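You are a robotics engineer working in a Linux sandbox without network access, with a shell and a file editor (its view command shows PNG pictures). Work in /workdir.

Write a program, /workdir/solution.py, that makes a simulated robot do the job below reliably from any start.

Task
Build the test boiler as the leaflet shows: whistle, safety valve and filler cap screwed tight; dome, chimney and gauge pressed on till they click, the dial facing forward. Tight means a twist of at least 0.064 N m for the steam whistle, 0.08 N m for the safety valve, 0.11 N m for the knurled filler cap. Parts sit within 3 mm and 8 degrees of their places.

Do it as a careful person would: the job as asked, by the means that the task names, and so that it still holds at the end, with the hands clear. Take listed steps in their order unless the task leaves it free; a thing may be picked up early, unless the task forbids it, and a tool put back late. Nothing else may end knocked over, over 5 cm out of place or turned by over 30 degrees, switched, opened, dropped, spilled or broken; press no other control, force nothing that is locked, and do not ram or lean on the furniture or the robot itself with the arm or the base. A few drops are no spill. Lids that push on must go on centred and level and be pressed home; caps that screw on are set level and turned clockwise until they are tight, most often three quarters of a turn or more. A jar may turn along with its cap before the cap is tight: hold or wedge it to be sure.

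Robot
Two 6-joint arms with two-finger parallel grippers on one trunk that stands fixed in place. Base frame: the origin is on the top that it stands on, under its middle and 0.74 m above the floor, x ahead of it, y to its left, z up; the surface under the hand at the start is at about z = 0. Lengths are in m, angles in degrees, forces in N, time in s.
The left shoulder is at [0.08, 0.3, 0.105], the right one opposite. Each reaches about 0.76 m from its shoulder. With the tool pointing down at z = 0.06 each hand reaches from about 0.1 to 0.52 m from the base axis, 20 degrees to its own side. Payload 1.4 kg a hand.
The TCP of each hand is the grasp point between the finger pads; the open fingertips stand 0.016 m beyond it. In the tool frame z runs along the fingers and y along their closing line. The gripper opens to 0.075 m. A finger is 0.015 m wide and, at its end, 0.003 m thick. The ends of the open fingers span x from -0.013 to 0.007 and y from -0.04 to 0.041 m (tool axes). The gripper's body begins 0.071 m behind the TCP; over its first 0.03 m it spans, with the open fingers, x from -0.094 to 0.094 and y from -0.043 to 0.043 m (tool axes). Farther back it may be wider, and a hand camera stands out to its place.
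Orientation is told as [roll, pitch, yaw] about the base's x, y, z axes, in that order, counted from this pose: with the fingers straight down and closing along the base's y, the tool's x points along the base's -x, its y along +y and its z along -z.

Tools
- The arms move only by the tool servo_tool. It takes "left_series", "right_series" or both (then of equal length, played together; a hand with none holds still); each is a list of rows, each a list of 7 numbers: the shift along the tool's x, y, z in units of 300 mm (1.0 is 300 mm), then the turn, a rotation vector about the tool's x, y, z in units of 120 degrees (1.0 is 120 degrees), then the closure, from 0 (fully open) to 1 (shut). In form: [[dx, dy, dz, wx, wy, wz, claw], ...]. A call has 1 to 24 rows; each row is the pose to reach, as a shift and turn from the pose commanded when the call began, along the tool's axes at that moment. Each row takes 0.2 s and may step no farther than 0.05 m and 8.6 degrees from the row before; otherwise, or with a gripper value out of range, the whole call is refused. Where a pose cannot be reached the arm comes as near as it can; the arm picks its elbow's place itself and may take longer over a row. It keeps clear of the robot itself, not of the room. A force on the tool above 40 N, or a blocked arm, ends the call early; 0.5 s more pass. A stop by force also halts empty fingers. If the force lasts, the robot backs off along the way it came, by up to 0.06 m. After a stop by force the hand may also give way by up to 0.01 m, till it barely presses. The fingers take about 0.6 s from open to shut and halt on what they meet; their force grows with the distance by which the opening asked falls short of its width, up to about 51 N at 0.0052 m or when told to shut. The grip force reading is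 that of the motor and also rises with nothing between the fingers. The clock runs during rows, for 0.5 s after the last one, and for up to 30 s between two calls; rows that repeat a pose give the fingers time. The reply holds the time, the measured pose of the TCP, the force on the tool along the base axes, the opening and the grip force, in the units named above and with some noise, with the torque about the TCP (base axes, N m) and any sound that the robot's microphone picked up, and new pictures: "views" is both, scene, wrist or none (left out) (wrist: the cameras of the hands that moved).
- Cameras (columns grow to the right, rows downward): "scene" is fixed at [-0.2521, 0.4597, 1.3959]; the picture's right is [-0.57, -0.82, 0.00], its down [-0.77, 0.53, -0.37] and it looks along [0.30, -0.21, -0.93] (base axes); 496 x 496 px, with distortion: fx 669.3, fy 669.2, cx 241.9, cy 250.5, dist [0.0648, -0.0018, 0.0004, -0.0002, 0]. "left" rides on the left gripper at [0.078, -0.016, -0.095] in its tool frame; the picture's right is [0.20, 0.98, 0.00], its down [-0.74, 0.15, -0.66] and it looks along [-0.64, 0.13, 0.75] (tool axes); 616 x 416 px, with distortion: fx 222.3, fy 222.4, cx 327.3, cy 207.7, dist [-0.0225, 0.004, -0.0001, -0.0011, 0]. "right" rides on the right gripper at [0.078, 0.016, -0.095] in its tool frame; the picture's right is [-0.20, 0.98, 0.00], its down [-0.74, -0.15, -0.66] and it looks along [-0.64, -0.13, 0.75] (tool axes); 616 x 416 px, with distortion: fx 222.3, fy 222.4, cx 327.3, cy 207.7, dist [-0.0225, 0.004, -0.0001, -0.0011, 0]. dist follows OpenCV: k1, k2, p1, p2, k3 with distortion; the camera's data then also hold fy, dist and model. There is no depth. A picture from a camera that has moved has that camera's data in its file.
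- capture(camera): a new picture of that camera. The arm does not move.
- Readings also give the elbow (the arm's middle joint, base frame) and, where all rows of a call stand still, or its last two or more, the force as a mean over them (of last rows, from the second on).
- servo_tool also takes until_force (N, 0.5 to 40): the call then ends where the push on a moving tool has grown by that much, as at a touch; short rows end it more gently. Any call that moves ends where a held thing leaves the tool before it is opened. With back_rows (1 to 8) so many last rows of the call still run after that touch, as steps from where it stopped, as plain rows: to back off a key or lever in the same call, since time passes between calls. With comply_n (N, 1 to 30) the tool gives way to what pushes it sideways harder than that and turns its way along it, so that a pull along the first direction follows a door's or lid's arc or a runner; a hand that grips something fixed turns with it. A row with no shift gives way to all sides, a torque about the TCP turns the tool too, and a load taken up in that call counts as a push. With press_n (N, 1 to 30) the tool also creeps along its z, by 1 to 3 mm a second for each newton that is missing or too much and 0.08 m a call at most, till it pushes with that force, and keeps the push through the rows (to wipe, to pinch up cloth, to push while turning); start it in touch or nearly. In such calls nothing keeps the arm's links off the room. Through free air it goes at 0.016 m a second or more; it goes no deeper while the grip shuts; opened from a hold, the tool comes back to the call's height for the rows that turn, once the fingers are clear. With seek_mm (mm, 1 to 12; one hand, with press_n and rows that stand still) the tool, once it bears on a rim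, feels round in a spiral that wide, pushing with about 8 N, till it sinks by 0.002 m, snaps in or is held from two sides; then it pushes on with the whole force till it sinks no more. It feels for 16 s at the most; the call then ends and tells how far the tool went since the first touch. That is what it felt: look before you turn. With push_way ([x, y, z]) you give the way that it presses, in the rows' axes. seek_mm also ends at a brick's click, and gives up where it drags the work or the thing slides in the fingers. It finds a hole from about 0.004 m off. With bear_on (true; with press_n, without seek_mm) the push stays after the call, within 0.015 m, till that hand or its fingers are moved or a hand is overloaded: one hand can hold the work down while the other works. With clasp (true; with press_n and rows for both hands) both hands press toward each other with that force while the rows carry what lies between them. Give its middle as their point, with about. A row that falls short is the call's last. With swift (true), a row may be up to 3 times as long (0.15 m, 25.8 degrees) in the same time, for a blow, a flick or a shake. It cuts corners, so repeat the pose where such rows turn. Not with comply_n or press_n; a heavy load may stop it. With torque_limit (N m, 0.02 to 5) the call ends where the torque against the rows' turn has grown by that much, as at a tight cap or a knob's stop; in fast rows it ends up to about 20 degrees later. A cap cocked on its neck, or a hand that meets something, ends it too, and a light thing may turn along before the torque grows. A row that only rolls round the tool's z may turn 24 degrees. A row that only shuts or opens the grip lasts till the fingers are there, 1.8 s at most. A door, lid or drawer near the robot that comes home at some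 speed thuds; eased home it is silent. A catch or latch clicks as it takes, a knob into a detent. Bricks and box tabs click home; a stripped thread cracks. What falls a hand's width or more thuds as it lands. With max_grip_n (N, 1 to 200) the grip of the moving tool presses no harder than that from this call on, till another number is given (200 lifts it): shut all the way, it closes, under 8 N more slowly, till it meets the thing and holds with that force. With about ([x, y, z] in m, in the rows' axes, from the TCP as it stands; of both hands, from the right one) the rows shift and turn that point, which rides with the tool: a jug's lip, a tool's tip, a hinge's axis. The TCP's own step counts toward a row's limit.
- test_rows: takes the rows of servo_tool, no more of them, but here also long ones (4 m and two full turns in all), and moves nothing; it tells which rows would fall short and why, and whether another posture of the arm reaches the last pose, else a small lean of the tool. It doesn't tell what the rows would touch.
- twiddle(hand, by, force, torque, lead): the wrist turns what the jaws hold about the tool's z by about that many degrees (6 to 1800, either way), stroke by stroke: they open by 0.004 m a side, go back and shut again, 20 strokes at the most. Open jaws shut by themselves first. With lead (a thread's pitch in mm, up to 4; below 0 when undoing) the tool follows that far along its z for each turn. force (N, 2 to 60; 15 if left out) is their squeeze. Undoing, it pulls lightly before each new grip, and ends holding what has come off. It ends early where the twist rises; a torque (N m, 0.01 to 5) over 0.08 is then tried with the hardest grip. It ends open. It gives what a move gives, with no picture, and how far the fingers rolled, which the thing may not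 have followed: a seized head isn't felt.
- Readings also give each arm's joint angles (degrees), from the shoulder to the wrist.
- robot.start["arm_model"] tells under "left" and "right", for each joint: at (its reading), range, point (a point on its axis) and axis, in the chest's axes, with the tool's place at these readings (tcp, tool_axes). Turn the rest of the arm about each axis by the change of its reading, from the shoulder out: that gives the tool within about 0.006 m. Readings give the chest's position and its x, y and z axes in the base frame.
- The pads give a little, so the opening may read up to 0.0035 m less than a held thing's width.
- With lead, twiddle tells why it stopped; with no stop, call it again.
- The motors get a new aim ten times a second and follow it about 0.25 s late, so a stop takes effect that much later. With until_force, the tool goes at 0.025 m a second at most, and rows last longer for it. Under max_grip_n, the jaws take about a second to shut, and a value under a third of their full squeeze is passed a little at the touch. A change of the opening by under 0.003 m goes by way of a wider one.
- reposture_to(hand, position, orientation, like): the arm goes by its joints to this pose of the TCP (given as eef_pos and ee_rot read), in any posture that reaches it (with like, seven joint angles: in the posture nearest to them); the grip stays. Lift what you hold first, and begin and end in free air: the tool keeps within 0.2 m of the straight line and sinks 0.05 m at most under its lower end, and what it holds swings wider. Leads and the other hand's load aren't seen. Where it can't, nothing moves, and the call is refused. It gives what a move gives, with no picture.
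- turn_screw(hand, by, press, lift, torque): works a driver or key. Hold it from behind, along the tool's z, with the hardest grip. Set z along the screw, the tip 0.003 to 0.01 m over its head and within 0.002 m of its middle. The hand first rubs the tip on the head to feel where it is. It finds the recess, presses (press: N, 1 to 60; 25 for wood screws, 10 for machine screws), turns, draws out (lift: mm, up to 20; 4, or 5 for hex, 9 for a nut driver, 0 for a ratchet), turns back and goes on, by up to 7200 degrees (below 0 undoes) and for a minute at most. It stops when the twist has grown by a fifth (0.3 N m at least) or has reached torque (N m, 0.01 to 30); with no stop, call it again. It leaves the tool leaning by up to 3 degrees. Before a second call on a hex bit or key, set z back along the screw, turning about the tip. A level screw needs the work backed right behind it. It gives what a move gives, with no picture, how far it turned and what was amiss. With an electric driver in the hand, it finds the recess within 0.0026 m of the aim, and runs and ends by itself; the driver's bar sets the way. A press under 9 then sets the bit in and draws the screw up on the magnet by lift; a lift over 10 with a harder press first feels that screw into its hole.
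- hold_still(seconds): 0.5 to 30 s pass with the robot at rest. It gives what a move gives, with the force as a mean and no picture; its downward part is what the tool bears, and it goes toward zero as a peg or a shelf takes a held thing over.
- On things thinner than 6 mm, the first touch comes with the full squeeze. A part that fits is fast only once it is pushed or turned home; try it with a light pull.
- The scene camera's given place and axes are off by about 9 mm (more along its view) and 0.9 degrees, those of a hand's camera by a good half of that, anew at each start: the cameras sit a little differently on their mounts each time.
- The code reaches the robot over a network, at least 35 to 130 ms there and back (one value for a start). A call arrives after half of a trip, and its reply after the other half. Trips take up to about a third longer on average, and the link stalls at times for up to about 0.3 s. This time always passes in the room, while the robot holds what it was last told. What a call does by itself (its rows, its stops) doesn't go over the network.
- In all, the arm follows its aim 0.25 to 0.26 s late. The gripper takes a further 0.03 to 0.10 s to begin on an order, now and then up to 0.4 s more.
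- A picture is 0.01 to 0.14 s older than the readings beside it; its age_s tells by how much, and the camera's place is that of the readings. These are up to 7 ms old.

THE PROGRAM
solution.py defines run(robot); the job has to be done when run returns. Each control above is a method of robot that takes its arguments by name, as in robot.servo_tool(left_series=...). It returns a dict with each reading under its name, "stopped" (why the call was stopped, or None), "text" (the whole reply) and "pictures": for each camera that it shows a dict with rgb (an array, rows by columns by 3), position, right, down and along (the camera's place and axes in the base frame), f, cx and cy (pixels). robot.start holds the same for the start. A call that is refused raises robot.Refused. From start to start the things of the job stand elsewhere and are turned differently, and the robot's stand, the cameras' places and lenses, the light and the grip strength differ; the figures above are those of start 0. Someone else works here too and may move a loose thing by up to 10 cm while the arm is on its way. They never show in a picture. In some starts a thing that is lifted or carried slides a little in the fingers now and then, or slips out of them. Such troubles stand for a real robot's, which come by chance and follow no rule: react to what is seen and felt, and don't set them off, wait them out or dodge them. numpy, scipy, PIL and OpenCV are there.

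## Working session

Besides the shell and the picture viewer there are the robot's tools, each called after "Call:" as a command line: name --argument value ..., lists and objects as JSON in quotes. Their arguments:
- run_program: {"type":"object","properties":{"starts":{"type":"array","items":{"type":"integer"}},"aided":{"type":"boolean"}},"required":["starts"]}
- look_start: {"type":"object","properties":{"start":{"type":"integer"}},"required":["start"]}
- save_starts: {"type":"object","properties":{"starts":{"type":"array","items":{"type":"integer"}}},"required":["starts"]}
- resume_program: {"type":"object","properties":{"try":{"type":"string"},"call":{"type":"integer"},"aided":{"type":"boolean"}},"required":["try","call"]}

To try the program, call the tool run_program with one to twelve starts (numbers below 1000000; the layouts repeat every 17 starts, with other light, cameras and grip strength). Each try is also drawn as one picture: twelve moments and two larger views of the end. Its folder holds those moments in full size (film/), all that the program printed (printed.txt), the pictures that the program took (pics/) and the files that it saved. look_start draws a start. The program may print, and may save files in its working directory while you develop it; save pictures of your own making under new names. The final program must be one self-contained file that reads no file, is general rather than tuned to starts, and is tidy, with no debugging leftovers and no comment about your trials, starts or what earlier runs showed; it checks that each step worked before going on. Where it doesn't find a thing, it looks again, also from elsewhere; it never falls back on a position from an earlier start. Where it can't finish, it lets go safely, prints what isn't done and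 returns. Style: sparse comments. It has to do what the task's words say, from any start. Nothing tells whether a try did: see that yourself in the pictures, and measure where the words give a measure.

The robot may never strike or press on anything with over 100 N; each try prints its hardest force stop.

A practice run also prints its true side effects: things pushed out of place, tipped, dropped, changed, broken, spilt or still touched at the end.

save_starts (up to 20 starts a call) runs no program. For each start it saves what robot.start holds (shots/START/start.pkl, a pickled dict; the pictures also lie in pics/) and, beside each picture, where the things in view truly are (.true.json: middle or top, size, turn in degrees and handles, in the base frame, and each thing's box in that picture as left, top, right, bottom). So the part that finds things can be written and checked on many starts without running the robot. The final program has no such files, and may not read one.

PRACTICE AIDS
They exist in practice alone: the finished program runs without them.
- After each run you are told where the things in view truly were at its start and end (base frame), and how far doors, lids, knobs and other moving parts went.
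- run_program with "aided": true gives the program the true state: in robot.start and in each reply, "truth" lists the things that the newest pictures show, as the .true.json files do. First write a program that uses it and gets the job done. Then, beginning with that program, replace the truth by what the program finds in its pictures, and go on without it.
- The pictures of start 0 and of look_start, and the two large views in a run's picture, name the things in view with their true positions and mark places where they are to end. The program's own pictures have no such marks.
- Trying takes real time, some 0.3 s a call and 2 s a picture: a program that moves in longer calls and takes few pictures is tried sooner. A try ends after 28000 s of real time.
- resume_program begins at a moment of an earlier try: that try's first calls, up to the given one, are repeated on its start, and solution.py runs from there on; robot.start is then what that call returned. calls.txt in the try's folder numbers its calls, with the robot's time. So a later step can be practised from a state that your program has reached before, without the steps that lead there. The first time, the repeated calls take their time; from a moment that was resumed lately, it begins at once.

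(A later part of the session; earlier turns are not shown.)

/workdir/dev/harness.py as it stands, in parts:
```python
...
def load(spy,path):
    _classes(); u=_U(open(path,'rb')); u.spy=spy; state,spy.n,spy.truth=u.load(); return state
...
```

```bash
cd /workdir; cat src/d_arm.py
```

```text
# ---------------------------------------------------------------- arms

FULL_GAP = 75 * MM
DRAG = np.array([.55, .9, 1.1, 1.1, 1., .95]) * DEG
STIFFNESS = np.array([80, 80, 80, 10, 10, 10])
BACKLASH, SPARE, LEAST_SPARE = .2 * DEG, 4 * DEG, 1.5 * DEG
FOLDED = np.array([0, -15, 65, 85, 90, 0]) * DEG
# Doubts on: joint offsets, sag, backlash, two terms of eccentricity, the base, the tool and a local remainder.
ARM_DOUBT = np.r_[[.03] * 6, [.08] * 6, [.003] * 6, [.008] * 12, spread(9, .5), spread(5, 1), spread(.7, .18)]
LOCAL = slice(42, 48)
# The left hand as balls (x, y, z, radius), for keeping clear of the robot itself.
BALLS = np.array([[85, -20, -142, 17], [-34, -5, -177, 33], [-53, 25, -59, 39], [-69, -40, -66, 25], [4, 41, -1, 3],
                  [3, -38, 3, 5], [-4, 52, -62, 14], [-8, -40, -57, 24]]) * MM
MAST = (np.array([.021, 0, 0]), np.array([-.072, 0, .3]), .032)
SELF_MARGIN = 10 * MM
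# Below this row a hand's camera sees only the gripper.
LAST_ROW = 305
UPPER_ARM = Shape([cone('black', 46, (-46, 310), sides=8)])


def gap_to_rod(points, a, b):
    t = np.clip((points - a) @ (b - a) / ((b - a) @ (b - a)), 0, 1)
    return norm(points - a - t[:, None] * (b - a))


class Chain:
    def __init__(self, start, name):
        model, chest = start['arm_model'][name], np.array(start['chest position'])
        self.real = norm(np.array(model['axis'])) > .5
        self.zero, self.limits = (np.array(model[key])[self.real] * DEG for key in ('at', 'range'))
        self.points = np.array(model['point'])[self.real] + chest
        self.axes = unit(np.array(model['axis'])[self.real])
        self.tool = pose(Rotation.from_matrix(np.array(model['tool_axes']).T).as_matrix(), model['tcp'] + chest)

    def links(self, q):
        T, frames = EYE, []
        for point, axis, angle in zip(self.points, self.axes, q - self.zero):
            R = cv2.Rodrigues(axis * angle)[0]
            T = T @ pose(R, point - R @ point)
            frames.append(T)
        return np.array(frames)

    def rods(self, q):
        """Foot, upper arm, forearm and hand, each as two ends and a radius."""
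        frames, foot = self.links(q), self.points[0] * [1, 1, 0]
        joints = [apply(frames[k], self.points[k + 1]) for k in range(3)] + [(frames[-1] @ self.tool)[:3, 3]]
        return [(foot + [0, -.073, .042], foot + [0, .073, .042], .045), *zip(joints, joints[1:], (.05, .05, .08))]

    def forward(self, q):
        """The tool's pose and its Jacobian along the tool's own axes."""
        frames = self.links(q)
        T = frames[-1] @ self.tool
        axes = np.einsum('nij,nj->ni', frames[:, :3, :3], self.axes)
        levers = T[:3, 3] - np.einsum('nij,nj->ni', frames[:, :3, :3], self.points) - frames[:, :3, 3]
        return T, np.c_[np.cross(axes, levers) @ T[:3, :3], axes @ T[:3, :3]].T

    def inverse(self, goal, q, margin=0.):
        """Joint angles near q that reach the goal, or None."""
        low, high = (self.limits + [margin, -margin]).T
        scale, last = np.array([1, 1, 1, .2, .2, .2]), np.inf
        for _ in range(40):
            T, J = self.forward(q)
            error, J = between(T, goal) * scale, J * scale[:, None]
            if norm(error) < 1e-5 and (low <= q).all() and (q <= high).all():
                return q
            if abs(norm(error) - last) < 1e-3 * norm(error):
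                break
            last = norm(error)
            step = np.linalg.solve(J.T @ J + 1e-5 * np.eye(6), J.T @ error)
            q = np.clip(q + step * min(1, .4 / (abs(step).max() + 1e-12)), low, high)
        return None


class Arm:
    """One arm with its hand and camera. `pose` is where the tool truly is, as far as the filter knows."""

    def __init__(self, robot, world, name):
        self.robot, self.world, self.name = robot, world, name
        self.chain, self.outward = Chain(robot.start, name), 1 if name == 'left' else -1
        self.errors = np.zeros(len(ARM_DOUBT))
        self.slot = world.enter(self, ARM_DOUBT)
        self.q = np.array(robot.start[name + '_joint angles'])[self.chain.real] * DEG
        self.slack, self.drag = np.zeros(6), DRAG.copy()
        self.drag_cov = np.tile(np.diag([.1, .2]) ** 2 * DEG ** 2, (6, 1, 1))
        self.load, self.held, self.push, self.astray, self.heard = None, 0., np.zeros(3), False, []
        self.fixtures = [MAST, *Chain(robot.start, 'right' if name == 'left' else 'left').rods(FOLDED)]
        self.read(robot.start)
        self.aim, self.opening = self.q.copy(), self.gap
        picture = Picture(robot.start['pictures'][name], LAST_ROW)
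        self.camera = Thing(world, 'camera', inv(self.chain.forward(self.q)[0]) @ picture.given, spread(5, .35), self)
        self.view = View(self.camera, picture)
        raised = (self.stance(0, reach, height, lean * DEG)
                  for reach in (.15, .2, .27, .36) for height, lean in ((.1, 0), (.15, 0), (.19, 15), (.24, 30)))
        self.cruising = [q for q in map(self.posture, raised) if q is not None]

    def read(self, reply):
        R = Rotation.from_euler('xyz', reply[self.name + '_ee_rot'], degrees=True).as_matrix()
        rough = np.array(reply[self.name + '_joint angles'])[self.chain.real] * DEG
        T, J = self.chain.forward(rough)
        weight = 1 / spread(.04, .04)
        miss = between(T, pose(R, reply[self.name + '_eef_pos']) @ DOWN)
        rows = np.vstack([J * weight[:, None], np.eye(6) / (.15 * DEG)])
        q = rough + np.linalg.lstsq(rows, np.r_[miss * weight, np.zeros(6)], rcond=None)[0]
        self.drift(norm(q - self.q))
        self.reply, self.q, self.gap = reply, q, reply[self.name + '_finger_gap']
        self.force, self.moment = (np.array(reply[self.name + key]) for key in ('_wrist_force', '_moment'))
        self.listen(reply)

    def listen(self, reply):
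        for line in reply.get('text', '').splitlines():
            if line.startswith('heard'):
                self.heard += re.findall('snap|click|pop|crack|thud', line)

    def drift(self, travel):
        """The local remainder of the arm's error fades as the joints move."""
        keep = np.exp(-travel / (50 * DEG))
        i = np.arange(self.slot.start, self.slot.stop)[LOCAL]
        self.errors = np.r_[self.errors[:LOCAL.start], keep * self.errors[LOCAL]]
        self.world.cov[i] *= keep
        self.world.cov[:, i] *= keep
        self.world.cov[i, i] += (1 - keep ** 2) * ARM_DOUBT[LOCAL] ** 2

    def imagine(self, q, slack):
        """Takes the arm to stand otherwise, without moving it, and tells how it stood."""
        before = self.q, self.slack
        self.drift(norm(q - self.q))
        self.q, self.slack = q, slack
        return before

    def nudge(self, error):
        self.errors = self.errors + error

    def causes(self, q, slack):
        T, J = self.chain.forward(q)
        up = T[2, :3]
        return np.array([np.ones(6), up @ J[:3] + np.cross([-.044, 0, -.15], up) @ J[3:], slack, np.sin(q), np.cos(q)])

    def bent(self, q, slack):
        T, J = self.chain.forward(q + (self.errors[:30].reshape(5, 6) * self.causes(q, slack)).sum(0))
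        return twist(self.errors[30:36]) @ T @ twist(self.errors[36:42] + self.errors[LOCAL]), J

    @property
    def pose(self):
        return self.bent(self.q, self.slack)[0]

    def jacobian(self):
        T, J = self.bent(self.q, self.slack)
        A = np.zeros((6, len(self.world.cov)))
        A[:, self.slot] = np.hstack([*(J * c for c in self.causes(self.q, self.slack)), adjoint(inv(T)), np.eye(6), np.eye(6)])
        return A

    def own_room(self, q):
        """How far the hand is from the robot itself."""
        balls = apply(self.chain.forward(q)[0], BALLS[:, :3] * [1, self.outward, 1])
        return min((gap_to_rod(balls, a, b) - r - BALLS[:, 3]).min() for a, b, r in self.chain.rods(q)[:2] + self.fixtures)

    def spare(self, q):
        return np.minimum(q - self.chain.limits[:, 0], self.chain.limits[:, 1] - q).min()

    def solve(self, goal, q, slack=None, margin=DEG):
        """Joint readings near q at which the tool truly is at the goal, or None."""
        for leeway in (-10 * DEG, -10 * DEG, margin):
            flaw = inv(self.bent(q, self.slack if slack is None else slack)[0]) @ self.chain.forward(q)[0]
            q = self.chain.inverse(goal @ flaw, q, leeway)
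            if q is None:
                break
        return q

    def posture(self, goal, spare=SPARE):
        """Joint readings for a goal anywhere, with some travel to spare, or None."""
        away = goal[:3, 3] + [-.044, 0, -.15] @ goal[:3, :3].T - self.chain.points[0]
        bearing = np.arctan2(away[1], away[0])
        side = np.sign(self.chain.axes[0, 2])
        q = np.array([side * bearing, 10 * DEG, 110 * DEG, 60 * DEG, 90 * DEG, side * wrap(bearing - heading(goal))])
        return self.solve(goal, q, np.zeros(6), spare) if abs(q[5]) < 135 * DEG and norm(away) < .62 else None

    def need(self, goal, near=None):
        q = self.solve(goal, self.q if near is None else near, np.zeros(6))
        if q is None:
            raise Trouble(f'the {self.name} arm cannot reach its goal')
        return q

    def line(self, goals, pace=1.):
        """Joint path along straight lines through the goals; it may cut corners that are out of reach."""
        here, path = self.pose, [self.q]
        for goal in goals:
            step = between(here, goal)
            count = int(max(norm(step[:3]) / .03, norm(step[3:]) / (6 * DEG)) / pace) + 1
            for k in range(1, count + 1):
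                q = self.solve(here @ twist(step * k / count), path[-1])
                path += [] if q is None else [q]
            here = goal
        if q is None:
            raise Trouble(f'the {self.name} arm cannot reach its goal')
        return path[1:]

    def series(self, aims):
        origin, claw = self.chain.forward(self.aim)[0], float(np.clip(1 - self.opening / FULL_GAP, 0, 1))
        rows = [np.zeros(6)]
        for aim in aims:
            row = between(origin, self.chain.forward(aim)[0])
            if norm(row[3:] - rows[-1][3:]) > np.pi:
                row[3:] -= 2 * np.pi * unit(row[3:])
            rows.append(row)
        return {self.name + '_series': [[*map(float, row / spread(300, 120)), claw] for row in rows[1:]]}

    def allows(self, path):
        """Asks the robot whether it would follow the path without meeting itself."""
        pick = np.unique(np.linspace(0, len(path) - 1, 24).round().astype(int))
        return 'fall short:' not in self.robot.test_rows(**self.series([path[i] for i in pick]))['text']

    def send(self, aims, **options):
        """Plays joint aims as rows, cut into allowed steps and calls."""
        rows, waiting = [self.aim], [np.clip(aim, *(self.chain.limits + [.3 * DEG, -.3 * DEG]).T) for aim in aims]
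        while waiting:
            step = between(self.chain.forward(rows[-1])[0], self.chain.forward(waiting[0])[0])
            if norm(step[:3]) < .048 and norm(step[3:]) < 8.3 * DEG:
                rows.append(waiting.pop(0))
            else:
                waiting.insert(0, (rows[-1] + waiting[0]) / 2)
        while len(rows) > 1:
            turned = np.cumsum(abs(np.diff(rows[:25], axis=0)).sum(1))
            count = 24 if np.ptp(rows[:25], axis=0).sum() < 2 else max(1, int((turned < 2).sum()))
            try:
                self.read(self.robot.servo_tool(**self.series(rows[1:count + 1]), **options))
            except self.robot.Refused as refusal:
                raise Trouble(f'a move was refused ({refusal})')
            rows = rows[min(count, len(rows) - 1):]
            self.aim, stop = rows[0], self.reply['stopped'] or ''
            halted = stop or 'as far as the arm can' in self.reply['text']
            if halted:
                self.lose_aim()
                dbg(self, 'STOP', extra(self.reply))  #DBG
            if self.load and (self.gap < self.held - 5 * MM or 'left the tool' in stop):
                raise Slipped(f'the {self.load.name} has slipped out of the fingers')
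            if halted:
                raise Stopped(f'the {self.name} arm was stopped')

    def lose_aim(self):
        self.aim, self.astray = self.q.copy(), True
        self.drag_cov[:, 0, :] = self.drag_cov[:, :, 0] = 0
        self.drag_cov[:, 0, 0] = (3 * self.drag) ** 2

    def strain(self, q):
        """How far the joints must be led to give the force `push` at the load."""
        if not self.push.any():
            return np.zeros(6)
        T, J = self.bent(q, self.slack)
        force, point = self.push @ T[:3, :3], apply(self.load.local, self.load.shape.bounds.mean(0))
        return (force @ J[:3] + np.cross(point, force) @ J[3:]) / STIFFNESS

    def drive(self, path, rest=2, free=True):
        """Follows a joint path, leading each joint by its friction; free moves also teach that friction."""
        q, slack, aims = self.q, self.slack, []
        lead, way = .6 * np.clip(self.aim - self.strain(q) - q, -self.drag, self.drag), np.zeros(6)
        for target in path:
            moving = abs(target - q) > .02 * DEG
            way = np.where(moving, np.sign(target - q), way)
            lead = np.where(moving, way * self.drag, lead)
            slack = np.clip(slack + (target - q) * moving / BACKLASH, -1, 1)
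            q = np.where(moving, target, q)
            aims.append(q + lead + self.strain(q))
        before = self.q
        self.send(aims + aims[-1:] * rest)
        self.slack = np.clip(self.slack + (self.q - before) / BACKLASH, -1, 1) if len(path) == 1 else slack
        if free:
            self.learn(way, way != 0, norm(self.q - before), .25 * DEG)

    def learn(self, way, moved, travel, noise):
        """Updates each joint's friction, and the aim that the motors are taken to hold."""
        self.aim, lag = self.aim.copy(), self.aim - self.strain(self.q) - self.q
        for j, cov in enumerate(self.drag_cov):
            cov += np.eye(2) * (.025 * DEG + .002 * travel) ** 2
            if moved[j]:
                h = np.array([1, -way[j]])
                gain = cov @ h / (h @ cov @ h + noise ** 2)
                offset, more = gain * (way[j] * self.drag[j] - lag[j])
                self.aim[j] += offset
                self.drag[j] = np.clip(self.drag[j] + more, .5 * DRAG[j], 2 * DRAG[j])
                cov -= np.outer(gain, h @ cov)

    def dither(self, q):
        """Rocks the joints about q with a fading swing, which leaves them there in spite of their friction."""
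        J = self.chain.forward(q)[1]
        sways = [np.array([1, a, b, c, d, 1]) * self.drag for a in (1, -1) for b in (1, -1) for c in (1, -1) for d in (1, -1)]
        sway = min(sways, key=lambda s: norm(J[:3] @ s) - 2 * min(SELF_MARGIN, *(self.own_room(q + k * s) for k in (1.7, -1.7))))
        swings = np.repeat(np.linspace(1.7, .3, 11) * (-1) ** np.arange(11), 2)
        middle = q + self.strain(q)
        self.send([middle + swing * sway for swing in swings] + [middle])
        self.slack, self.astray = np.zeros(6), False
        self.learn(np.zeros(6), np.ones(6), 0, .07 * DEG)

    def follow(self, path, free=True):
        last = path[-2] if len(path) > 1 else self.q
        if abs(path[-1] - last).max() > 1.5 * DEG:
            path = [*path[:-1], last + .8 * (path[-1] - last), path[-1]]
        self.drive(path, free=free)

    def move(self, *goals, pace=1., free=True):
        self.follow(self.line(goals, pace), free)

    def miss(self, goal):
        error = between(self.pose, goal)
        return max(norm(error[:3]), norm(error[3:]) * .06)

    def settle(self, goal, within):
        if self.miss(goal) > 3 * MM:
            self.move(goal)
        for slack in (1, 1.5):
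            if self.miss(goal) > slack * within:
                self.dither(self.need(goal))

    def bear_down(self, force):
        """Presses the load straight down with this force beyond the joints' friction."""
        self.push = np.array([0, 0, -force])
        strain = self.strain(self.q)
        aim = self.q + strain + self.drag * np.clip(strain / (.3 * DEG), -1, 1)
        self.send(list(np.linspace(self.aim, aim, 6)[1:]) + [aim] * 2)

    def relax(self):
        self.push = np.zeros(3)
        self.send([(self.aim + self.q) / 2, self.q])

    def grip(self, opening, force=200):
        self.opening = opening
        self.send([self.aim] * 3, max_grip_n=force)

    def fingers(self):
        return Shape(finger_solids(self.gap / MM))

    def calibrate(self):
        """Finds the camera's place on the hand from the fingers in its picture."""
        fingers = Thing(self.world, 'fingers', EYE, spread(.1, .05), self)
        fingers.shape = self.fingers()
        return self.world.spot(self.view, fingers)

    def look(self, *things):
        """Takes a picture and fits these things in it, the largest first."""
        reply = self.robot.capture(camera=self.name)
        self.listen(reply)
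        picture = Picture(reply['pictures'][self.name], LAST_ROW)
        shoulder, elbow, _ = self.chain.rods(self.q)[1]
        upright = Rotation.align_vectors([elbow - shoulder], [(0, 0, 1)])[0].as_matrix()
        picture.hide_grey(UPPER_ARM, inv(self.camera.pose) @ pose(upright, shoulder))
        self.view = View(self.camera, picture, [(self.fingers(), inv(self.camera.local))])
        return [self.world.spot(self.view, thing) for thing in things]

    def orient(self, thing):
        """Finds which way a fitting's hexagon faces in the last picture."""
        start, yaws, scores = thing.local, np.arange(6) * 10 * DEG, []
        for yaw in yaws:
            thing.local = start @ turn(z=yaw)
            scores.append(self.world.match(self.view, thing).score)
        thing.local = start
        thing.spin(np.angle(np.exp(6j * yaws) @ scores) / 6)
        dbg(self, 'orient', np.array(scores), vec(between(start, thing.local))[5])  #DBG

    def stance(self, bearing, reach, height, lean=0., roll=0.):
        """A tool pose over the table, told from the arm's foot; with lean the fingers point outward."""
        place = shift(*self.chain.points[0, :2]) @ turn(z=bearing) @ shift(reach, 0, height)
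        return place @ turn(y=-lean) @ turn(z=roll) @ DOWN
```

```bash
cd /workdir; cat src/i_job.py; cat build.sh; ls runs/037_start175; sed -n 185,235p runs/037_start175/calls.txt
```

```text
# ---------------------------------------------------------------- the job

# Tool poses for a first and a second look over the table: x, y and heading toward the arm's own side, and z.
LOOKOUTS = [[(.22, .3, 0, .14), (.22, .3, 45, .14), (.2, .24, 20, .14), (.165, .04, 0, .155)],
            [(.22, .3, 80, .135), (.165, .153, 0, .145), (.2, .17, -50, .15), (.28, .12, 10, .14)]]
# The large things first, for they hide the others or look like them.
SOUGHT = ('firebox', 'barrel', 'leaflet', 'burner', 'chimney', 'dome', 'valve', 'whistle', 'cap', 'gauge')
ATTEMPTS = 10
ASTRAY = spread((30, 30, 3), (.1, .1, 30))


class Job:
    def __init__(self, robot):
        self.robot, self.world = robot, World()
        self.things, self.works, self.homes = self.world.things, [], {}
        self.working, self.step, self.to_do = None, None, list(PARTS)
        self.arms = [Arm(robot, self.world, name) for name in ('left', 'right')]
        self.unsure = [arm for arm in self.arms if not arm.calibrate().good]

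    # ---- getting about

    def leave(self, arm):
        """Draws the hand out to free room."""
        for _ in range(4):
            try:
                way = Space(arm, arm.gap, arm.load).exit(arm.pose, arm.q)[0][1:]
                if way:
                    arm.move(*way, free=False)
                if arm.astray:
                    arm.dither(arm.q)
                return
            except Stopped:
                continue
        raise Trouble(f'the {arm.name} hand cannot get clear')

    def travel(self, arm, q):
        if self.working not in (None, arm):
            self.park()
        self.working = arm
        for straight in (True, False):
            try:
                arm.follow(Space(arm, arm.gap, arm.load).route(q, straight))
                dbg(arm, 'travelled', ((q - arm.q) / DEG).round(1))  #DBG
                return
            except Stopped:
                self.leave(arm)
        raise Trouble(f'the {arm.name} arm is held up on its way')

    def park(self):
        self.leave(self.working)
        self.travel(self.working, FOLDED)

    # ---- finding things

    def view_from(self, arm, q):
        """A list with the view from these joint angles; it is empty if the arm cannot get there."""
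        try:
            if q is not None:
                self.travel(arm, q)
                arm.look()
                return [arm.view]
        except Slipped:
            raise
        except Trouble as trouble:
            print(f'one look is left out: {trouble}')
        return []

    def survey(self):
        sought = [Thing(self.world, name, shift(9), np.zeros(6), ground='table' if name in ('firebox', 'leaflet') else 'tray')
                  for name in SOUGHT]
        views = []
        for lookouts in LOOKOUTS:
            for arm in self.arms:
                for x, y, yaw, z in lookouts:
                    views += self.view_from(arm, arm.posture(shift(x, y * arm.outward, z) @ turn(z=yaw * arm.outward * DEG) @ DOWN))
                    if arm in self.unsure and arm.calibrate().good:
                        self.unsure.remove(arm)
            found = [self.world.find(thing, views, on_table, least=CONVINCING * (thing.name == 'leaflet')) for thing in sought]
            sought = [thing for thing, evidence in zip(sought, found)
                      if not (evidence > CONVINCING or evidence and self.confirm(thing, views))]
            if not sought:
                self.works, self.world.backdrops = [self.things['firebox']], [view.backdrop() for view in views]
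                self.homes = {name: level(thing.pose) for name, thing in self.things.items()}
                return
        raise Hopeless('not found: ' + ', '.join(thing.name for thing in sought))

    def confirm(self, thing, views):
        """Looks closely at what seems to be the thing, if the tall leaflet's place is known, and searches again."""
        if 'leaflet' in self.things:
            views += self.look_closer(thing)
        del self.things[thing.name]
        return self.world.find(thing, views, on_table, least=CONVINCING / 2)

    def review(self, view):
        loose = [self.things[name] for name in SOUGHT if name != 'leaflet' and self.things[name].parent is None]
        moved = [thing.name for thing in loose if self.world.recheck(view, thing)]
        if moved:
            raise Trouble('moved: ' + ', '.join(moved))

    def vantages(self, arm, place):
        """Free postures that look at a place from various sides."""
        space = Space(arm, arm.gap, arm.load)
        distance = norm((place[:3, 3] - arm.chain.points[0])[:2])
        for ahead, aside, roll in ((0, 0, 0), (-.06, .06, -35), (-.06, -.06, 35), (.08, 0, 0), (0, .13, -60), (0, -.13, 60)):
            angle = bearing(arm, place) + aside / max(distance, .2)
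            if angle * arm.outward > max(bearing(arm, place) * arm.outward, 0) + .1 or distance > .7:
                angle = bearing(arm, place)
            for height, lean in ((.13, 0), (.16, 0), (.2, 15), (.24, 30)):
                goal = arm.stance(angle, np.clip(distance + ahead, .16, .42), height, lean * DEG, roll * DEG)
                q = arm.posture(goal)
                if q is not None and space.room_at(goal) > 20 * MM and arm.own_room(q) > 2 * SELF_MARGIN:
                    yield q
                    break

    def lookouts(self, place):
        arms = sorted(self.arms, key=lambda arm: norm(place[:3, 3] - arm.chain.points[0]) - .15 * (arm is self.working))
        return [(arm, q) for arm in ([self.working] if self.working.load else arms) for q in self.vantages(arm, place)]

    def glance(self, arm, q):
        """Like view_from, also taking in where the view shows the firebox and the barrel on it."""
        views = self.view_from(arm, q)
        for view, landmark in product(views, self.works):
            landmark.lost = landmark.lost and self.world.match(view, landmark).evidence < .05
            if not landmark.lost:
                self.world.spot(view, landmark)
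        return views

    def look_closer(self, thing):
        return [view for lookout in self.lookouts(thing.pose)[:3:2] for view in self.glance(*lookout)]

    def locate(self, thing):
        """Finds a thing again: looks from more and more sides, and then closely at what seems to be it."""
        self.working.look()
        place, views = thing.pose, [self.working.view]
        for lookout in self.lookouts(place):
            views += self.glance(*lookout)
            if not thing.lost:
                return
            thing.jolt, thing.ground = None, 'table' if thing.name == 'firebox' else 'tray'
            if len(views) > 2 and self.world.find(thing, views[-4:], around(thing, .12 + .025 * len(views)), 4, 0.):
                closer = self.look_closer(thing)
                thing.lost = True
                if self.world.find(thing, views[-3:] + closer, around(thing, .04), 4, .15):
                    return
                thing.forget(place, ASTRAY)
        raise Hopeless(f'the {thing.name} is not to be found')

    # ---- building

    def free_places(self, part):
        """Places on the part's tray, at or between those where things stood at first, nearest to the firebox first."""
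        homes = [self.homes[other.name][:3, 3] for other in PARTS if other is part or not (other.foot or part.foot)]
        taken = np.array([thing.middle for thing in self.things.values() if thing.name != part.name])
        places = [(a + b) / 2 for a, b in combinations_with_replacement(homes, 2) if norm(a - b) < .11]
        if part.name == 'burner':
            along = self.homes['barrel'][:3, 0]
            places += [homes[0] + k * along * (along @ (self.homes['barrel'][:3, 3] - homes[0])) for k in (1, 2)]
        places = [place for place in places if norm((taken - place)[:, :2]).min() > .04]
        return sorted(places, key=lambda place: norm(place - self.works[0].pose[:3, 3]))

    def stopovers(self, part):
        for place, yaw in product(self.free_places(part), (0, 45, -45, 90, -90, 180) if part.name == 'gauge' else (0,)):
            yield shift(*place) @ turn(z=heading(self.homes[part.name]) + yaw * DEG)

    def plan_righting(self, part):
        thing, yaws = self.things[part.name], [0.]
        if part.round:
            thing.spin(np.arctan2(-thing.pose[2, 0], thing.pose[2, 1]))
            self.world.assume(None, thing, thing.pose, spread(ANY, (ANY, ANY, .1)))
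            yaws = [yaw for yaw in np.arange(6) * 30 * DEG if abs((thing.pose @ turn(z=yaw))[2, 0]) < .15]
        k, plan, goal = righting(self.arms, part, [thing.pose @ turn(z=yaw) for yaw in yaws], self.free_places(part)[:6])
        thing.spin(yaws[k])
        return Step(self, part, plan, goal)

    def plan(self, part):
        """The step that seats the part; if it has fallen, or no grasp serves well, a step that leads up to that."""
        if self.things[part.name].fallen:
            return self.plan_righting(part)
        start, seat = self.things[part.name].pose, self.things[part.base].pose @ part.seat
        plan, stopover = choose(self.arms, part, start, seat), None
        value = 2 * plan.value if plan else 0.
        for place in self.stopovers(part):
            if value > .3 or not choose(self.arms, part, None, seat, 1.2 * value + .01):
                break
            first = choose(self.arms, part, start, place, value)
            second = first and choose(self.arms, part, place @ turn(z=first.spin), seat, value)
            if second:
                plan, stopover, value = first, place @ turn(z=first.spin), min(first.value, second.value)
        if plan is None:
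            raise Stuck(f'no arm can take the {part.name} to its place')
        return Step(self, part, plan, stopover)

    def drop(self):
        """Takes in that the load has fallen out of the fingers."""
        arm, thing = self.working, self.working.load
        arm.load, arm.push, thing.steady, thing.lost = None, np.zeros(3), False, True
        thing.forget(shift(*thing.pose[:2, 3]) @ turn(z=heading(thing.pose)), ASTRAY)
        arm.grip(FULL_GAP if thing.name == 'barrel' else opening_for(arm.held))

    def recover(self):
        """Gets back to empty hands in free room, with the places of all things known."""
        for _ in range(3):
            try:
                self.leave(self.working)
                for thing in [thing for thing in self.things.values() if thing.lost]:
                    self.locate(thing)
                if self.working.load:
                    self.step.put_back()
                    self.leave(self.working)
                return
            except Slipped:
                self.drop()
            except Trouble as trouble:
                print(trouble)
        raise Hopeless('the hand cannot be freed')

    def check_barrel(self):
        barrel = self.things['barrel']
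        barrel.loosen(spread((.3, .3, 0), (0, 0, .15)))
        barrel.jolt = doubts(spread(3, 4))
        before = self.world.snapshot()
        fit = self.working.look(*self.works)[-1]
        off = between(PARTS[1].seat, barrel.local)
        dbg(self.working, 'barrel', fs([fit]), vec(off))  #DBG
        if fit.jolted and norm(off / spread(4, 8)) > 1:
            print('the barrel seems to have shifted on its cradles')
        elif fit.jolted:
            self.world.restore(before)
        barrel.jolt = None

    def build(self):
        while self.to_do:
            part, stuck = self.to_do[0], False
            for _ in range(ATTEMPTS):
                try:
                    self.step = self.plan(part)
                    dbg(self.step, 'PLAN', part.name, vec(untwist(self.step.grasp)), round(self.step.spin / DEG), 'relay' if self.step.stopover is not None else '')  #DBG
                    if self.step.carry_out():
                        break
                except Trouble as trouble:
                    print(trouble)
                    dbg(self.working, 'TROUBLE', trouble)  #DBG
                    if isinstance(trouble, Slipped):
                        self.drop()
                    if isinstance(trouble, Stuck):
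                        if stuck:
                            raise Hopeless(f'the {part.name} cannot be taken')
                        stuck = self.things[part.name].lost = True
                    self.recover()
            else:
                raise Hopeless(f'the {part.name} could not be fitted')
            self.to_do.pop(0)
            if part.name == 'barrel':
                self.works.append(self.things['barrel'])
            elif part.base == 'barrel':
                self.check_barrel()
            save(self.robot, (self, None), part.name + '_done')  #DBG

    def finish(self):
        """Lets go of anything still held, low over what is beneath it, and folds the arm away."""
        arm = self.working
        if arm is None:
            return
        try:
            if arm.load:
                self.step.put_back()
        except Trouble:
            with suppress(Trouble):
                arm.send(arm.line([above(arm.pose, -arm.load.pose[2, 3])], .3), until_force=10)
        arm.load, arm.push = None, np.zeros(3)
        with suppress(Trouble):
            arm.grip(max(arm.opening, min(arm.gap + 12 * MM, FULL_GAP)))
            self.park()


def run(robot):
    robot = Spy(robot)  #DBG
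    job = Job(robot)
    try:
        job.survey()
        save(robot, (job, None), 'surveyed')  #DBG
        job.build()
    except Exception as trouble:
        print(f'giving up: {trouble}')
        dbg(None, 'GIVING UP', trouble)  #DBG
        __import__('traceback').print_exc(file=sys.stdout)  #DBG
    job.finish()
    print('not done: ' + ', '.join(part.name for part in job.to_do) if job.to_do else 'the boiler is built')
    robot.dump(), flush()  #DBG
#!/bin/bash
# usage: build.sh [dev tail files...]; without arguments: the final program (no #DBG lines)
cd /workdir
if [ $# -eq 0 ]; then cat src/[a-z]_*.py | grep -v '#DBG' > solution.py; else cat src/[a-z]_*.py "$@" > solution.py; fi
python3 -m py_compile solution.py; rm -rf __pycache__
calls.txt
film
film.png
pics
printed.txt
solution.py
185 402.5 s servo_tool
186 403.9 s servo_tool
187 407.2 s servo_tool
188 410.3 s servo_tool
189 411.5 s servo_tool
190 414.6 s servo_tool
191 417.0 s servo_tool
192 418.3 s servo_tool
193 421.6 s servo_tool
194 423.8 s servo_tool
195 425.7 s servo_tool
196 426.9 s servo_tool
197 430.9 s servo_tool
198 436.2 s servo_tool
199 436.5 s test_rows
200 440.5 s servo_tool
201 440.6 s capture
202 444.4 s servo_tool
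203 444.4 s capture
204 447.1 s servo_tool
205 449.9 s servo_tool
206 450.0 s capture
207 456.6 s servo_tool
208 458.0 s servo_tool
209 460.6 s servo_tool
210 462.3 s servo_tool
211 463.5 s servo_tool
212 467.5 s servo_tool
213 472.7 s servo_tool
214 472.9 s test_rows
215 476.9 s servo_tool
216 477.0 s capture
217 480.9 s servo_tool
218 481.0 s capture
219 483.7 s servo_tool
220 486.6 s servo_tool
221 486.6 s capture
222 493.1 s servo_tool
223 494.5 s servo_tool
224 497.1 s servo_tool
225 498.7 s servo_tool
226 501.6 s servo_tool
227 501.6 s capture
228 504.3 s servo_tool
229 505.7 s servo_tool
230 508.5 s servo_tool
231 510.2 s servo_tool
232 511.4 s servo_tool
233 515.5 s servo_tool
234 520.7 s servo_tool
235 522.1 s servo_tool
```

```bash
cd /workdir; cat > solution.py <<'EOF'
def run(robot):
    print(robot.start['text'])
    print(robot.start['stopped'])
EOF
sed -n 150,186p runs/037_start175/calls.txt | awk '{printf "%s:%.1f%s ", $1, $2-p, ($4=="servo_tool"?"":$4); p=$2}'; echo; sed -n 186,240p runs/037_start175/calls.txt | awk '{printf "%s:%.1f%s ", $1, $2-p, ($4=="servo_tool"?"":$4); p=$2}'; cat runs/037_start175/printed.txt
```

```text
150:310.8 151:3.2 152:1.4 153:3.0 154:3.4 155:1.4 156:3.3 157:3.2 158:1.4 159:3.3 160:3.4 161:1.3 162:3.3 163:3.2 164:1.4 165:3.2 166:3.4 167:0.3capture 168:2.4 169:3.4 170:3.2 171:1.3 172:3.1 173:3.6 174:1.4 175:3.3 176:3.2 177:1.4 178:3.2 179:3.4 180:1.3 181:3.3 182:3.2 183:1.4 184:3.1 185:3.4 186:1.4 
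186:403.9 187:3.3 188:3.1 189:1.2 190:3.1 191:2.4 192:1.3 193:3.3 194:2.2 195:1.9 196:1.2 197:4.0 198:5.3 199:0.3test_rows 200:4.0 201:0.1capture 202:3.8 203:0.0capture 204:2.7 205:2.8 206:0.1capture 207:6.6 208:1.4 209:2.6 210:1.7 211:1.2 212:4.0 213:5.2 214:0.2test_rows 215:4.0 216:0.1capture 217:3.9 218:0.1capture 219:2.7 220:2.9 221:0.0capture 222:6.5 223:1.4 224:2.6 225:1.6 226:2.9 227:0.0capture 228:2.7 229:1.4 230:2.8 231:1.7 232:1.2 233:4.1 234:5.2 235:1.4 236:2.3 237:0.1test_rows 238:2.2 239:1.9 giving up: the whistle cannot be turned home
not done: whistle, valve, cap, dome, chimney, gauge
```

Call:
resume_program --try "037_start175" --call 195

```text
start 175: the program ran to its end; ended at 426 s after 0 calls; force stops 0; side effects: none; picture: runs/038_start175/film.png
truly, at the start (base frame, m): ceramic burner middle [0.135, 0.043, 0.012], turned -92.0 degrees; copper boiler barrel middle [0.211, 0.09, 0.042], turned -92.0 degrees; steam whistle middle [0.167, -0.429, 0.024], turned -112.0 degrees; safety valve middle [0.142, -0.49, 0.02], turned -112.0 degrees; knurled filler cap middle [0.118, -0.551, 0.014], turned -112.0 degrees; brass steam dome middle [0.238, -0.457, 0.018], turned -112.0 degrees; black chimney middle [0.213, -0.518, 0.04], turned -112.0 degrees; pressure gauge middle [0.188, -0.58, 0.027], turned -112.0 degrees; blue sock middle [0.4, 0.269, 0.003], its own corners (two of the hem, then the upper outer ends) [[0.219, 0.313, 0.006], [0.394, 0.185, 0.002], [0.594, 0.284, 0.003], [0.557, 0.35, 0.006]], the middle of its top edge [0.372, 0.281, 0.002], 100% lying open; blue sock middle [0.4, 0.386, 0.003], its own corners (two of the hem, then the upper outer ends) [[0.219, 0.43, 0.006], [0.394, 0.302, 0.002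], [0.594, 0.401, 0.003], [0.557, 0.467, 0.006]], the middle of its top edge [0.372, 0.398, 0.002], 100% lying open; shallow white tray middle [0.178, -0.504, 0.007], turned -112.0 degrees; yellow duster middle [0.562, 0.124, 0.019], its own corners [[0.654, 0.187, 0.015], [0.647, 0.08, 0.003], [0.454, 0.065, 0.005], [0.603, 0.225, 0.015]], 30% lying open; shallow cream tray middle [0.179, 0.092, 0.007], turned -92.0 degrees; boiler firebox middle [0.185, -0.205, 0.03], turned -90.0 degrees
truly, at the end (base frame, m): copper boiler barrel middle [0.185, -0.195, 0.074], turned -90.0 degrees; steam whistle middle [0.185, -0.151, 0.123], turned 16.0 degrees; safety valve middle [0.142, -0.49, 0.02], turned -112.0 degrees; knurled filler cap middle [0.118, -0.551, 0.014], turned -112.0 degrees; brass steam dome middle [0.238, -0.457, 0.018], turned -112.0 degrees; black chimney middle [0.213, -0.518, 0.04], turned -112.0 degrees; pressure gauge middle [0.188, -0.58, 0.027], turned -112.0 degrees; boiler firebox middle [0.185, -0.205, 0.03], turned -90.0 degrees; boiler leaflet middle [0.442, -0.242, 0.133], turned -92.0 degrees; shallow cream tray middle [0.179, 0.092, 0.007], turned -92.0 degrees; shallow white tray middle [0.178, -0.504, 0.007], turned -112.0 degrees; blue sock middle [0.4, 0.269, 0.003], its own corners (two of the hem, then the upper outer ends) [[0.219, 0.313, 0.006], [0.394, 0.185, 0.002], [0.594, 0.284, 0.003], [0.557, 0.35, 0.006]], the middle of its top edge [0.372, 0.281, 0.002], 100% lying open; blue sock middle [0.4, 0.386, 0.003], its own corners (two of the hem, then the upper outer ends) [[0.219, 0.43, 0.006], [0.394, 0.302, 0.002], [0.594, 0.401, 0.003], [0.557, 0.467, 0.006]], the middle of its top edge [0.372, 0.398, 0.002], 100% lying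 open
time_s: 425.7
left_eef_pos: [0.293, 0.3039, 0.371]
left_ee_rot: [1.3, -46.4, -0.2]
left_wrist_force: [-0.4, 0.5, 0.3]
left_mean force: [0.13, 0.08, -0.06]
left_moment: [0.0, -0.04, 0.01]
left_finger_gap: 0.0751
left_grip_force: 0.0
left_joint angles: [-0.3, -15.7, 0.0, 63.3, 86.0, 90.9, -0.3]
left_elbow: [0.0101, 0.3006, 0.358]
right_eef_pos: [0.1908, -0.1469, 0.137]
right_ee_rot: [1.2, -4.2, -30.0]
right_wrist_force: [-0.9, 0.1, 1.5]
right_mean force: [0.47, 0.29, 0.19]
right_moment: [0.0, 0.02, 0.0]
right_finger_gap: 0.0216
right_grip_force: 0.0
right_joint angles: [40.6, -15.0, 0.0, 114.3, 78.3, 93.6, 70.5]
right_elbow: [0.0224, -0.3322, 0.361]
right hand out of reach, approached as far as the arm can: row 1 (row 1: the arm can't take that pose from this posture; short by 0.0 m and 3.0 degrees)
right joints allow a turn about the tool's z of: [40.0, -210.0]
chest position: [-0.0001, -0.0, 0.105]
chest axes: [[1.0, 0.0, 0.0], [0.0, 1.0, 0.0], [0.0, 0.0, 1.0]]
None
```

```bash
cd /workdir; cp final_037.py solution.py; python3 - <<'EOF'
import pickle,glob
s=pickle.load(open(sorted(glob.glob('shots/*/start.pkl'))[0],'rb'))
print(s['arm_model']['right']['range'])
EOF
grep -h STOP runs/03[2-6]*/dbg.txt | cut -c1-260 | head -40; grep -c STOP runs/03[2-6]*/dbg.txt | grep -v ':0'
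```

```text
[[-148.0, 173.0], [-88.0, 118.0], [0.0, 0.0], [2.0, 175.0], [-88.0, 88.0], [2.0, 178.0], [-118.0, 118.0]]
n46 t102 l g0.2 F[ 0 -2 -1] STOP ['stopped in row 10 (left hand): the held thing left the tool; the commanded pose is now the measured one']
n105 t225 l g0.0 F[ 1  0 -1] STOP ['stopped in row 10 (left hand): the held thing left the tool; the commanded pose is now the measured one']
n200 t438 r g21.7 F[1 1 1] STOP ["right hand out of reach, approached as far as the arm can: row 1 (row 1: the arm can't take that pose from this posture; short by 0.0 m and 3.0 degrees)"]
n45 t88 r g0.1 F[-1 -2 -2] STOP ['stopped in row 8 (right hand): the held thing left the tool; the commanded pose is now the measured one']
n48 t92 l g41.1 F[-1  0 -2] STOP []
n105 t291 r g24.7 F[ 1  0 -2] STOP []
n169 t427 r g31.9 F[ 1  0 -1] STOP []
n199 t489 l g23.2 F[ 0 -2  3] STOP []
n47 t94 l g65.6 F[ 1 -1 -2] STOP []
n73 t161 r g32.1 F[ 0 -1 -3] STOP []
n109 t239 l g20.4 F[ 1 -2 -1] STOP ['stopped in row 24 (left hand): the arm was blocked; the commanded pose is now the measured one']
n148 t337 r g24.4 F[ 0  1 -2] STOP []
n209 t456 r g40.9 F[ 0  0 -2] STOP []
n71 t133 r g32.4 F[-1 -1 -2] STOP []
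n91 t177 r g24.7 F[ 0  1 -2] STOP []
n150 t285 l g41.6 F[ 0  0 -3] STOP []
n174 t345 r g40.8 F[2 1 2] STOP []
n43 t81 r g40.8 F[ 0  0 -4] STOP []
n64 t122 r g32.5 F[ 1 -1  0] STOP []
n98 t243 r g24.3 F[ 1 -1 -1] STOP []
n122 t288 r g23.0 F[ 1 -3  1] STOP []
n43 t83 r g41.4 F[ 1  0 -2] STOP []
n68 t154 r g22.8 F[-1  0 -2] STOP []
n92 t201 r g22.7 F[ 0  0 -2] STOP []
n138 t288 r g40.7 F[-1 -1 -1] STOP []
n46 t84 r g32.7 F[2 0 1] STOP []
n101 t177 r g23.0 F[ 3 -2  1] STOP []
n166 t492 r g32.0 F[ 2 -1  2] STOP []
n252 t734 r g41.0 F[1 3 2] STOP []
n49 t94 l g41.3 F[-1  1  1] STOP []
n84 t198 r g24.5 F[ 1 -1 -3] STOP []
n209 t482 l g67.6 F[2 0 0] STOP []
n49 t105 r g41.3 F[2 2 3] STOP []
n81 t207 r g22.6 F[ 0 -1 -2] STOP []
n231 t604 r g67.4 F[2 4 1] STOP []
n48 t92 l g65.0 F[-1  1 -3] STOP []
n86 t213 l g32.2 F[ 1 -4  2] STOP []
n124 t304 l g67.3 F[2 0 1] STOP []
n46 t89 r g41.5 F[ 0  0 -1] STOP []
n101 t317 r g22.8 F[ 2 -1  1] STOP []
runs/032_start87/dbg.txt:2
runs/032_start90/dbg.txt:1
runs/033_start109/dbg.txt:1
runs/034_start102/dbg.txt:4
runs/034_start103/dbg.txt:5
runs/034_start106/dbg.txt:4
runs/034_start112/dbg.txt:4
runs/034_start114/dbg.txt:4
runs/034_start117/dbg.txt:4
runs/035_start119/dbg.txt:3
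runs/035_start124/dbg.txt:3
runs/035_start125/dbg.txt:3
runs/035_start129/dbg.txt:3
runs/035_start132/dbg.txt:2
runs/036_start137/dbg.txt:1
runs/036_start140/dbg.txt:1
```

```bash
cd /workdir; cat runs/037_start165/printed.txt; awk '{printf "%s:%.1f%s ", $1, $2-p, ($4=="servo_tool"?"":substr($4,1,1)); p=$2}' runs/037_start175/calls.txt | cut -c600-1500; echo; cat dev/harness.py | head -80
```

```text
the right arm was stopped
the boiler is built
.1c 83:2.9 84:0.0c 85:4.0 86:0.0c 87:1.6t 88:1.8 89:2.4 90:0.0c 91:3.3 92:0.1c 93:3.8 94:4.3 95:1.8 96:5.3 97:1.4 98:0.1c 99:3.3 100:1.5 101:4.0 102:0.0c 103:3.8 104:0.3t 105:3.6 106:3.4 107:1.8 108:0.1c 109:3.0 110:0.1c 111:1.8 112:0.1c 113:1.7 114:0.1c 115:2.8 116:0.0c 117:0.5t 118:3.2 119:3.4 120:0.1c 121:3.2 122:0.1c 123:2.3 124:5.3 125:0.0c 126:3.1 127:1.2 128:1.4 129:5.3 130:0.0c 131:6.5 132:0.2c 133:6.1 134:0.1c 135:3.3 136:1.8 137:4.1 138:1.4 139:3.3 140:3.2 141:0.1c 142:2.8 143:3.5 144:3.1 145:1.4 146:3.3 147:3.2 148:0.1c 149:2.2 150:3.3 151:3.2 152:1.4 153:3.0 154:3.4 155:1.4 156:3.3 157:3.2 158:1.4 159:3.3 160:3.4 161:1.3 162:3.3 163:3.2 164:1.4 165:3.2 166:3.4 167:0.3c 168:2.4 169:3.4 170:3.2 171:1.3 172:3.1 173:3.6 174:1.4 175:3.3 176:3.2 177:1.4 178:3.2 179:3.4 180:1.3 181:3.3 182:3.2 183:1.4 184:3.1 185:3.4 186:1.4 187:3.3 188:3.1 189:1.2 190:3.1 191:2.4 192:1.3 193:3.3 194

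# ---- dev harness
import pickle, time, sys
np.set_printoptions(suppress=True,linewidth=200,precision=2)
NAMES={'ceramic burner':'burner','copper boiler barrel':'barrel','steam whistle':'whistle','safety valve':'valve','knurled filler cap':'cap','brass steam dome':'dome','black chimney':'chimney','pressure gauge':'gauge','boiler firebox':'firebox','boiler leaflet':'leaflet'}
def vec(v): return (np.asarray(v)/spread(1,1)).round(2)
def slim(r,dt):
    r=dict(r,real=dt)
    if r.get('pictures'): r['pictures']={k:dict(p,rgb=cv2.imencode('.jpg',p['rgb'],[cv2.IMWRITE_JPEG_QUALITY,97,cv2.IMWRITE_JPEG_SAMPLING_FACTOR,cv2.IMWRITE_JPEG_SAMPLING_FACTOR_444])[1]) for k,p in r['pictures'].items()}
    return r
def fat(r):
    if r.get('pictures'): r=dict(r,pictures={k:dict(p,rgb=cv2.imdecode(p['rgb'],1) if p['rgb'].ndim<3 else p['rgb']) for k,p in r['pictures'].items()})
    return r
class Spy:
    def __init__(s,robot):
        s.robot=robot; s.start=robot.start; s.Refused=robot.Refused; s.n=0; s.log=[]; s.truth={}; s.note(robot.start); s.tag=''
    def note(s,r):
        for t in r.get('truth') or []:
            s.truth[NAMES.get(t['name'],t['name'])]=t
    def __getattr__(s,k):
        if k.startswith('__'): raise AttributeError(k)
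        f=getattr(s.robot,k)
        def call(**kw):
            t0=time.time(); r=f(**kw); s.n+=1; s.note(r); s.log.append((k,kw,slim(r,time.time()-t0),s.tag)); return r
        return call
    def true(s,name):
        t=s.truth[name]; return shift(*t['centre'][:2],t['foot_top_z'][0])@turn(z=t['yaw']*DEG)
    def dump(s): pickle.dump((s.start,s.log),open('log.pkl','wb')); pickle.dump(SEEN,open('seen.pkl','wb'))
def overlay(arm,name=None,s=3,crop=None,gamma=.7):
    pic=arm.view.picture; view=inv(arm.camera.pose); items=[(t.shape,view@t.pose) for t in arm.world.things.values()]+[(arm.fingers(),inv(arm.camera.local))]
    im=cv2.resize((255*(pic.rgb[...,::-1]/255.)**gamma).astype(np.uint8),None,fx=s,fy=s,interpolation=cv2.INTER_CUBIC)
    for k,(m,T) in enumerate(items):
        o=Outline(pic,m,T,items[:k]+items[k+1:])
        for p in ((o.pixels[::2]+.5)*s-.5).round().astype(int): im[p[1]:p[1]+1+(s>3),p[0]:p[0]+1+(s>3)]=(0,255,0)
    if crop: im=im[crop[2]*s:crop[3]*s,crop[0]*s:crop[1]*s]
    if name: cv2.imwrite(name+'.png',im)
    return im
def fs(fits): return ' '.join('[%.2f n%d s%.1f%s]'%(f.score,f.count,getattr(f,'surprise',-1),(' g%.2f'%f.gain if hasattr(f,'gain') else '')+(' JOLT' if f.jolted else '')+('' if f.good else ' BAD')) for f in fits)
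def _pic_get(s): return dict({k:v for k,v in vars(s).items() if k not in('look','slopes','rgb','hidden')},rgb=cv2.imencode('.jpg',s.rgb,[cv2.IMWRITE_JPEG_QUALITY,95,cv2.IMWRITE_JPEG_SAMPLING_FACTOR,cv2.IMWRITE_JPEG_SAMPLING_FACTOR_444])[1],bits=np.packbits(s.hidden))
def _pic_set(s,d):
    if 'bits' in d:
        rgb=cv2.imdecode(d['rgb'],1); p=Picture(dict(rgb=rgb,f=1,cx=0,cy=0,position=(0,0,0),right=(1,0,0),down=(0,1,0),along=(0,0,1)))
        d=dict(d,rgb=rgb,look=p.look,slopes={},hidden=np.unpackbits(d['bits'])[:p.hidden.size].reshape(p.hidden.shape)>0); del d['bits']
    vars(s).update(d)
_pic_copy=lambda s:(lambda p:(vars(p).update(vars(s)),p)[1])(Picture.__new__(Picture))
Picture.__getstate__,Picture.__setstate__,Picture.__copy__=_pic_get,_pic_set,_pic_copy
class _P(pickle.Pickler):
    def persistent_id(s,o): return 'spy' if isinstance(o,Spy) else None
class _U(pickle.Unpickler):
    def persistent_load(s,k): return s.spy
def _classes():
    import types
    m=sys.modules.setdefault('solmod',types.ModuleType('solmod'))
    for k,v in list(globals().items()):
        if isinstance(v,type) and v.__module__ in (globals().get('__name__'),'builtins','solmod') and v.__name__==k and k not in ('Spy','_P','_U','Fake','Rb','P','Playback'):
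            v.__module__='solmod'; setattr(m,k,v)
def save(spy,state,name):
    flush()
    try: _classes(); _P(open(name+'.ck','wb')).dump((state,spy.n,spy.truth)); LINES.append('checkpoint %s call %d'%(name,spy.n))
    except Exception as e: LINES.append('no checkpoint %r'%e)
def load(spy,path):
    _classes(); u=_U(open(path,'rb')); u.spy=spy; state,spy.n,spy.truth=u.load(); return state
LINES=[]
def dbg(who,*a):
    arm=who if isinstance(who,Arm) else getattr(who,'arm',None)
    head='n%d t%.0f %s g%.1f F%s'%(arm.robot.n,arm.reply['time_s'],arm.name[0],arm.gap/MM,arm.force.round().astype(int)) if arm else ''
    LINES.append(' '.join(map(str,(head,)+a)))
    if arm: arm.robot.tag=a[0]
def flush(): open('dbg.txt','w').write('\n'.join(LINES)+'\n')
def truly(rb,*ns): dbg(None,'TRUE',*['%s %s yaw %s tilt %s z %s |'%(n,rb.truth[n]['centre'],rb.truth[n]['yaw'],rb.truth[n]['tilt'],rb.truth[n]['foot_top_z']) for n in ns if n in rb.truth])
def aided_things(rb,job):
    w=job.world
    for n in SOLIDS:
        if n in rb.truth: w.things[n]=Thing(w,n,rb.true(n),spread((3,3,.2),(.05,.05,2)),ground='table' if n in('firebox','leaflet') else 'tray')
    job.works=[w.things['firebox']]
def aided_job(robot):
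    rb=Spy(robot); job=Job(rb); aided_things(rb,job)
    return rb,job
def tru(s):
    rb=s.arm.robot; t=rb.truth.get(s.thing.name); b=rb.truth.get('firebox')
    if not t or not b: return ''
```

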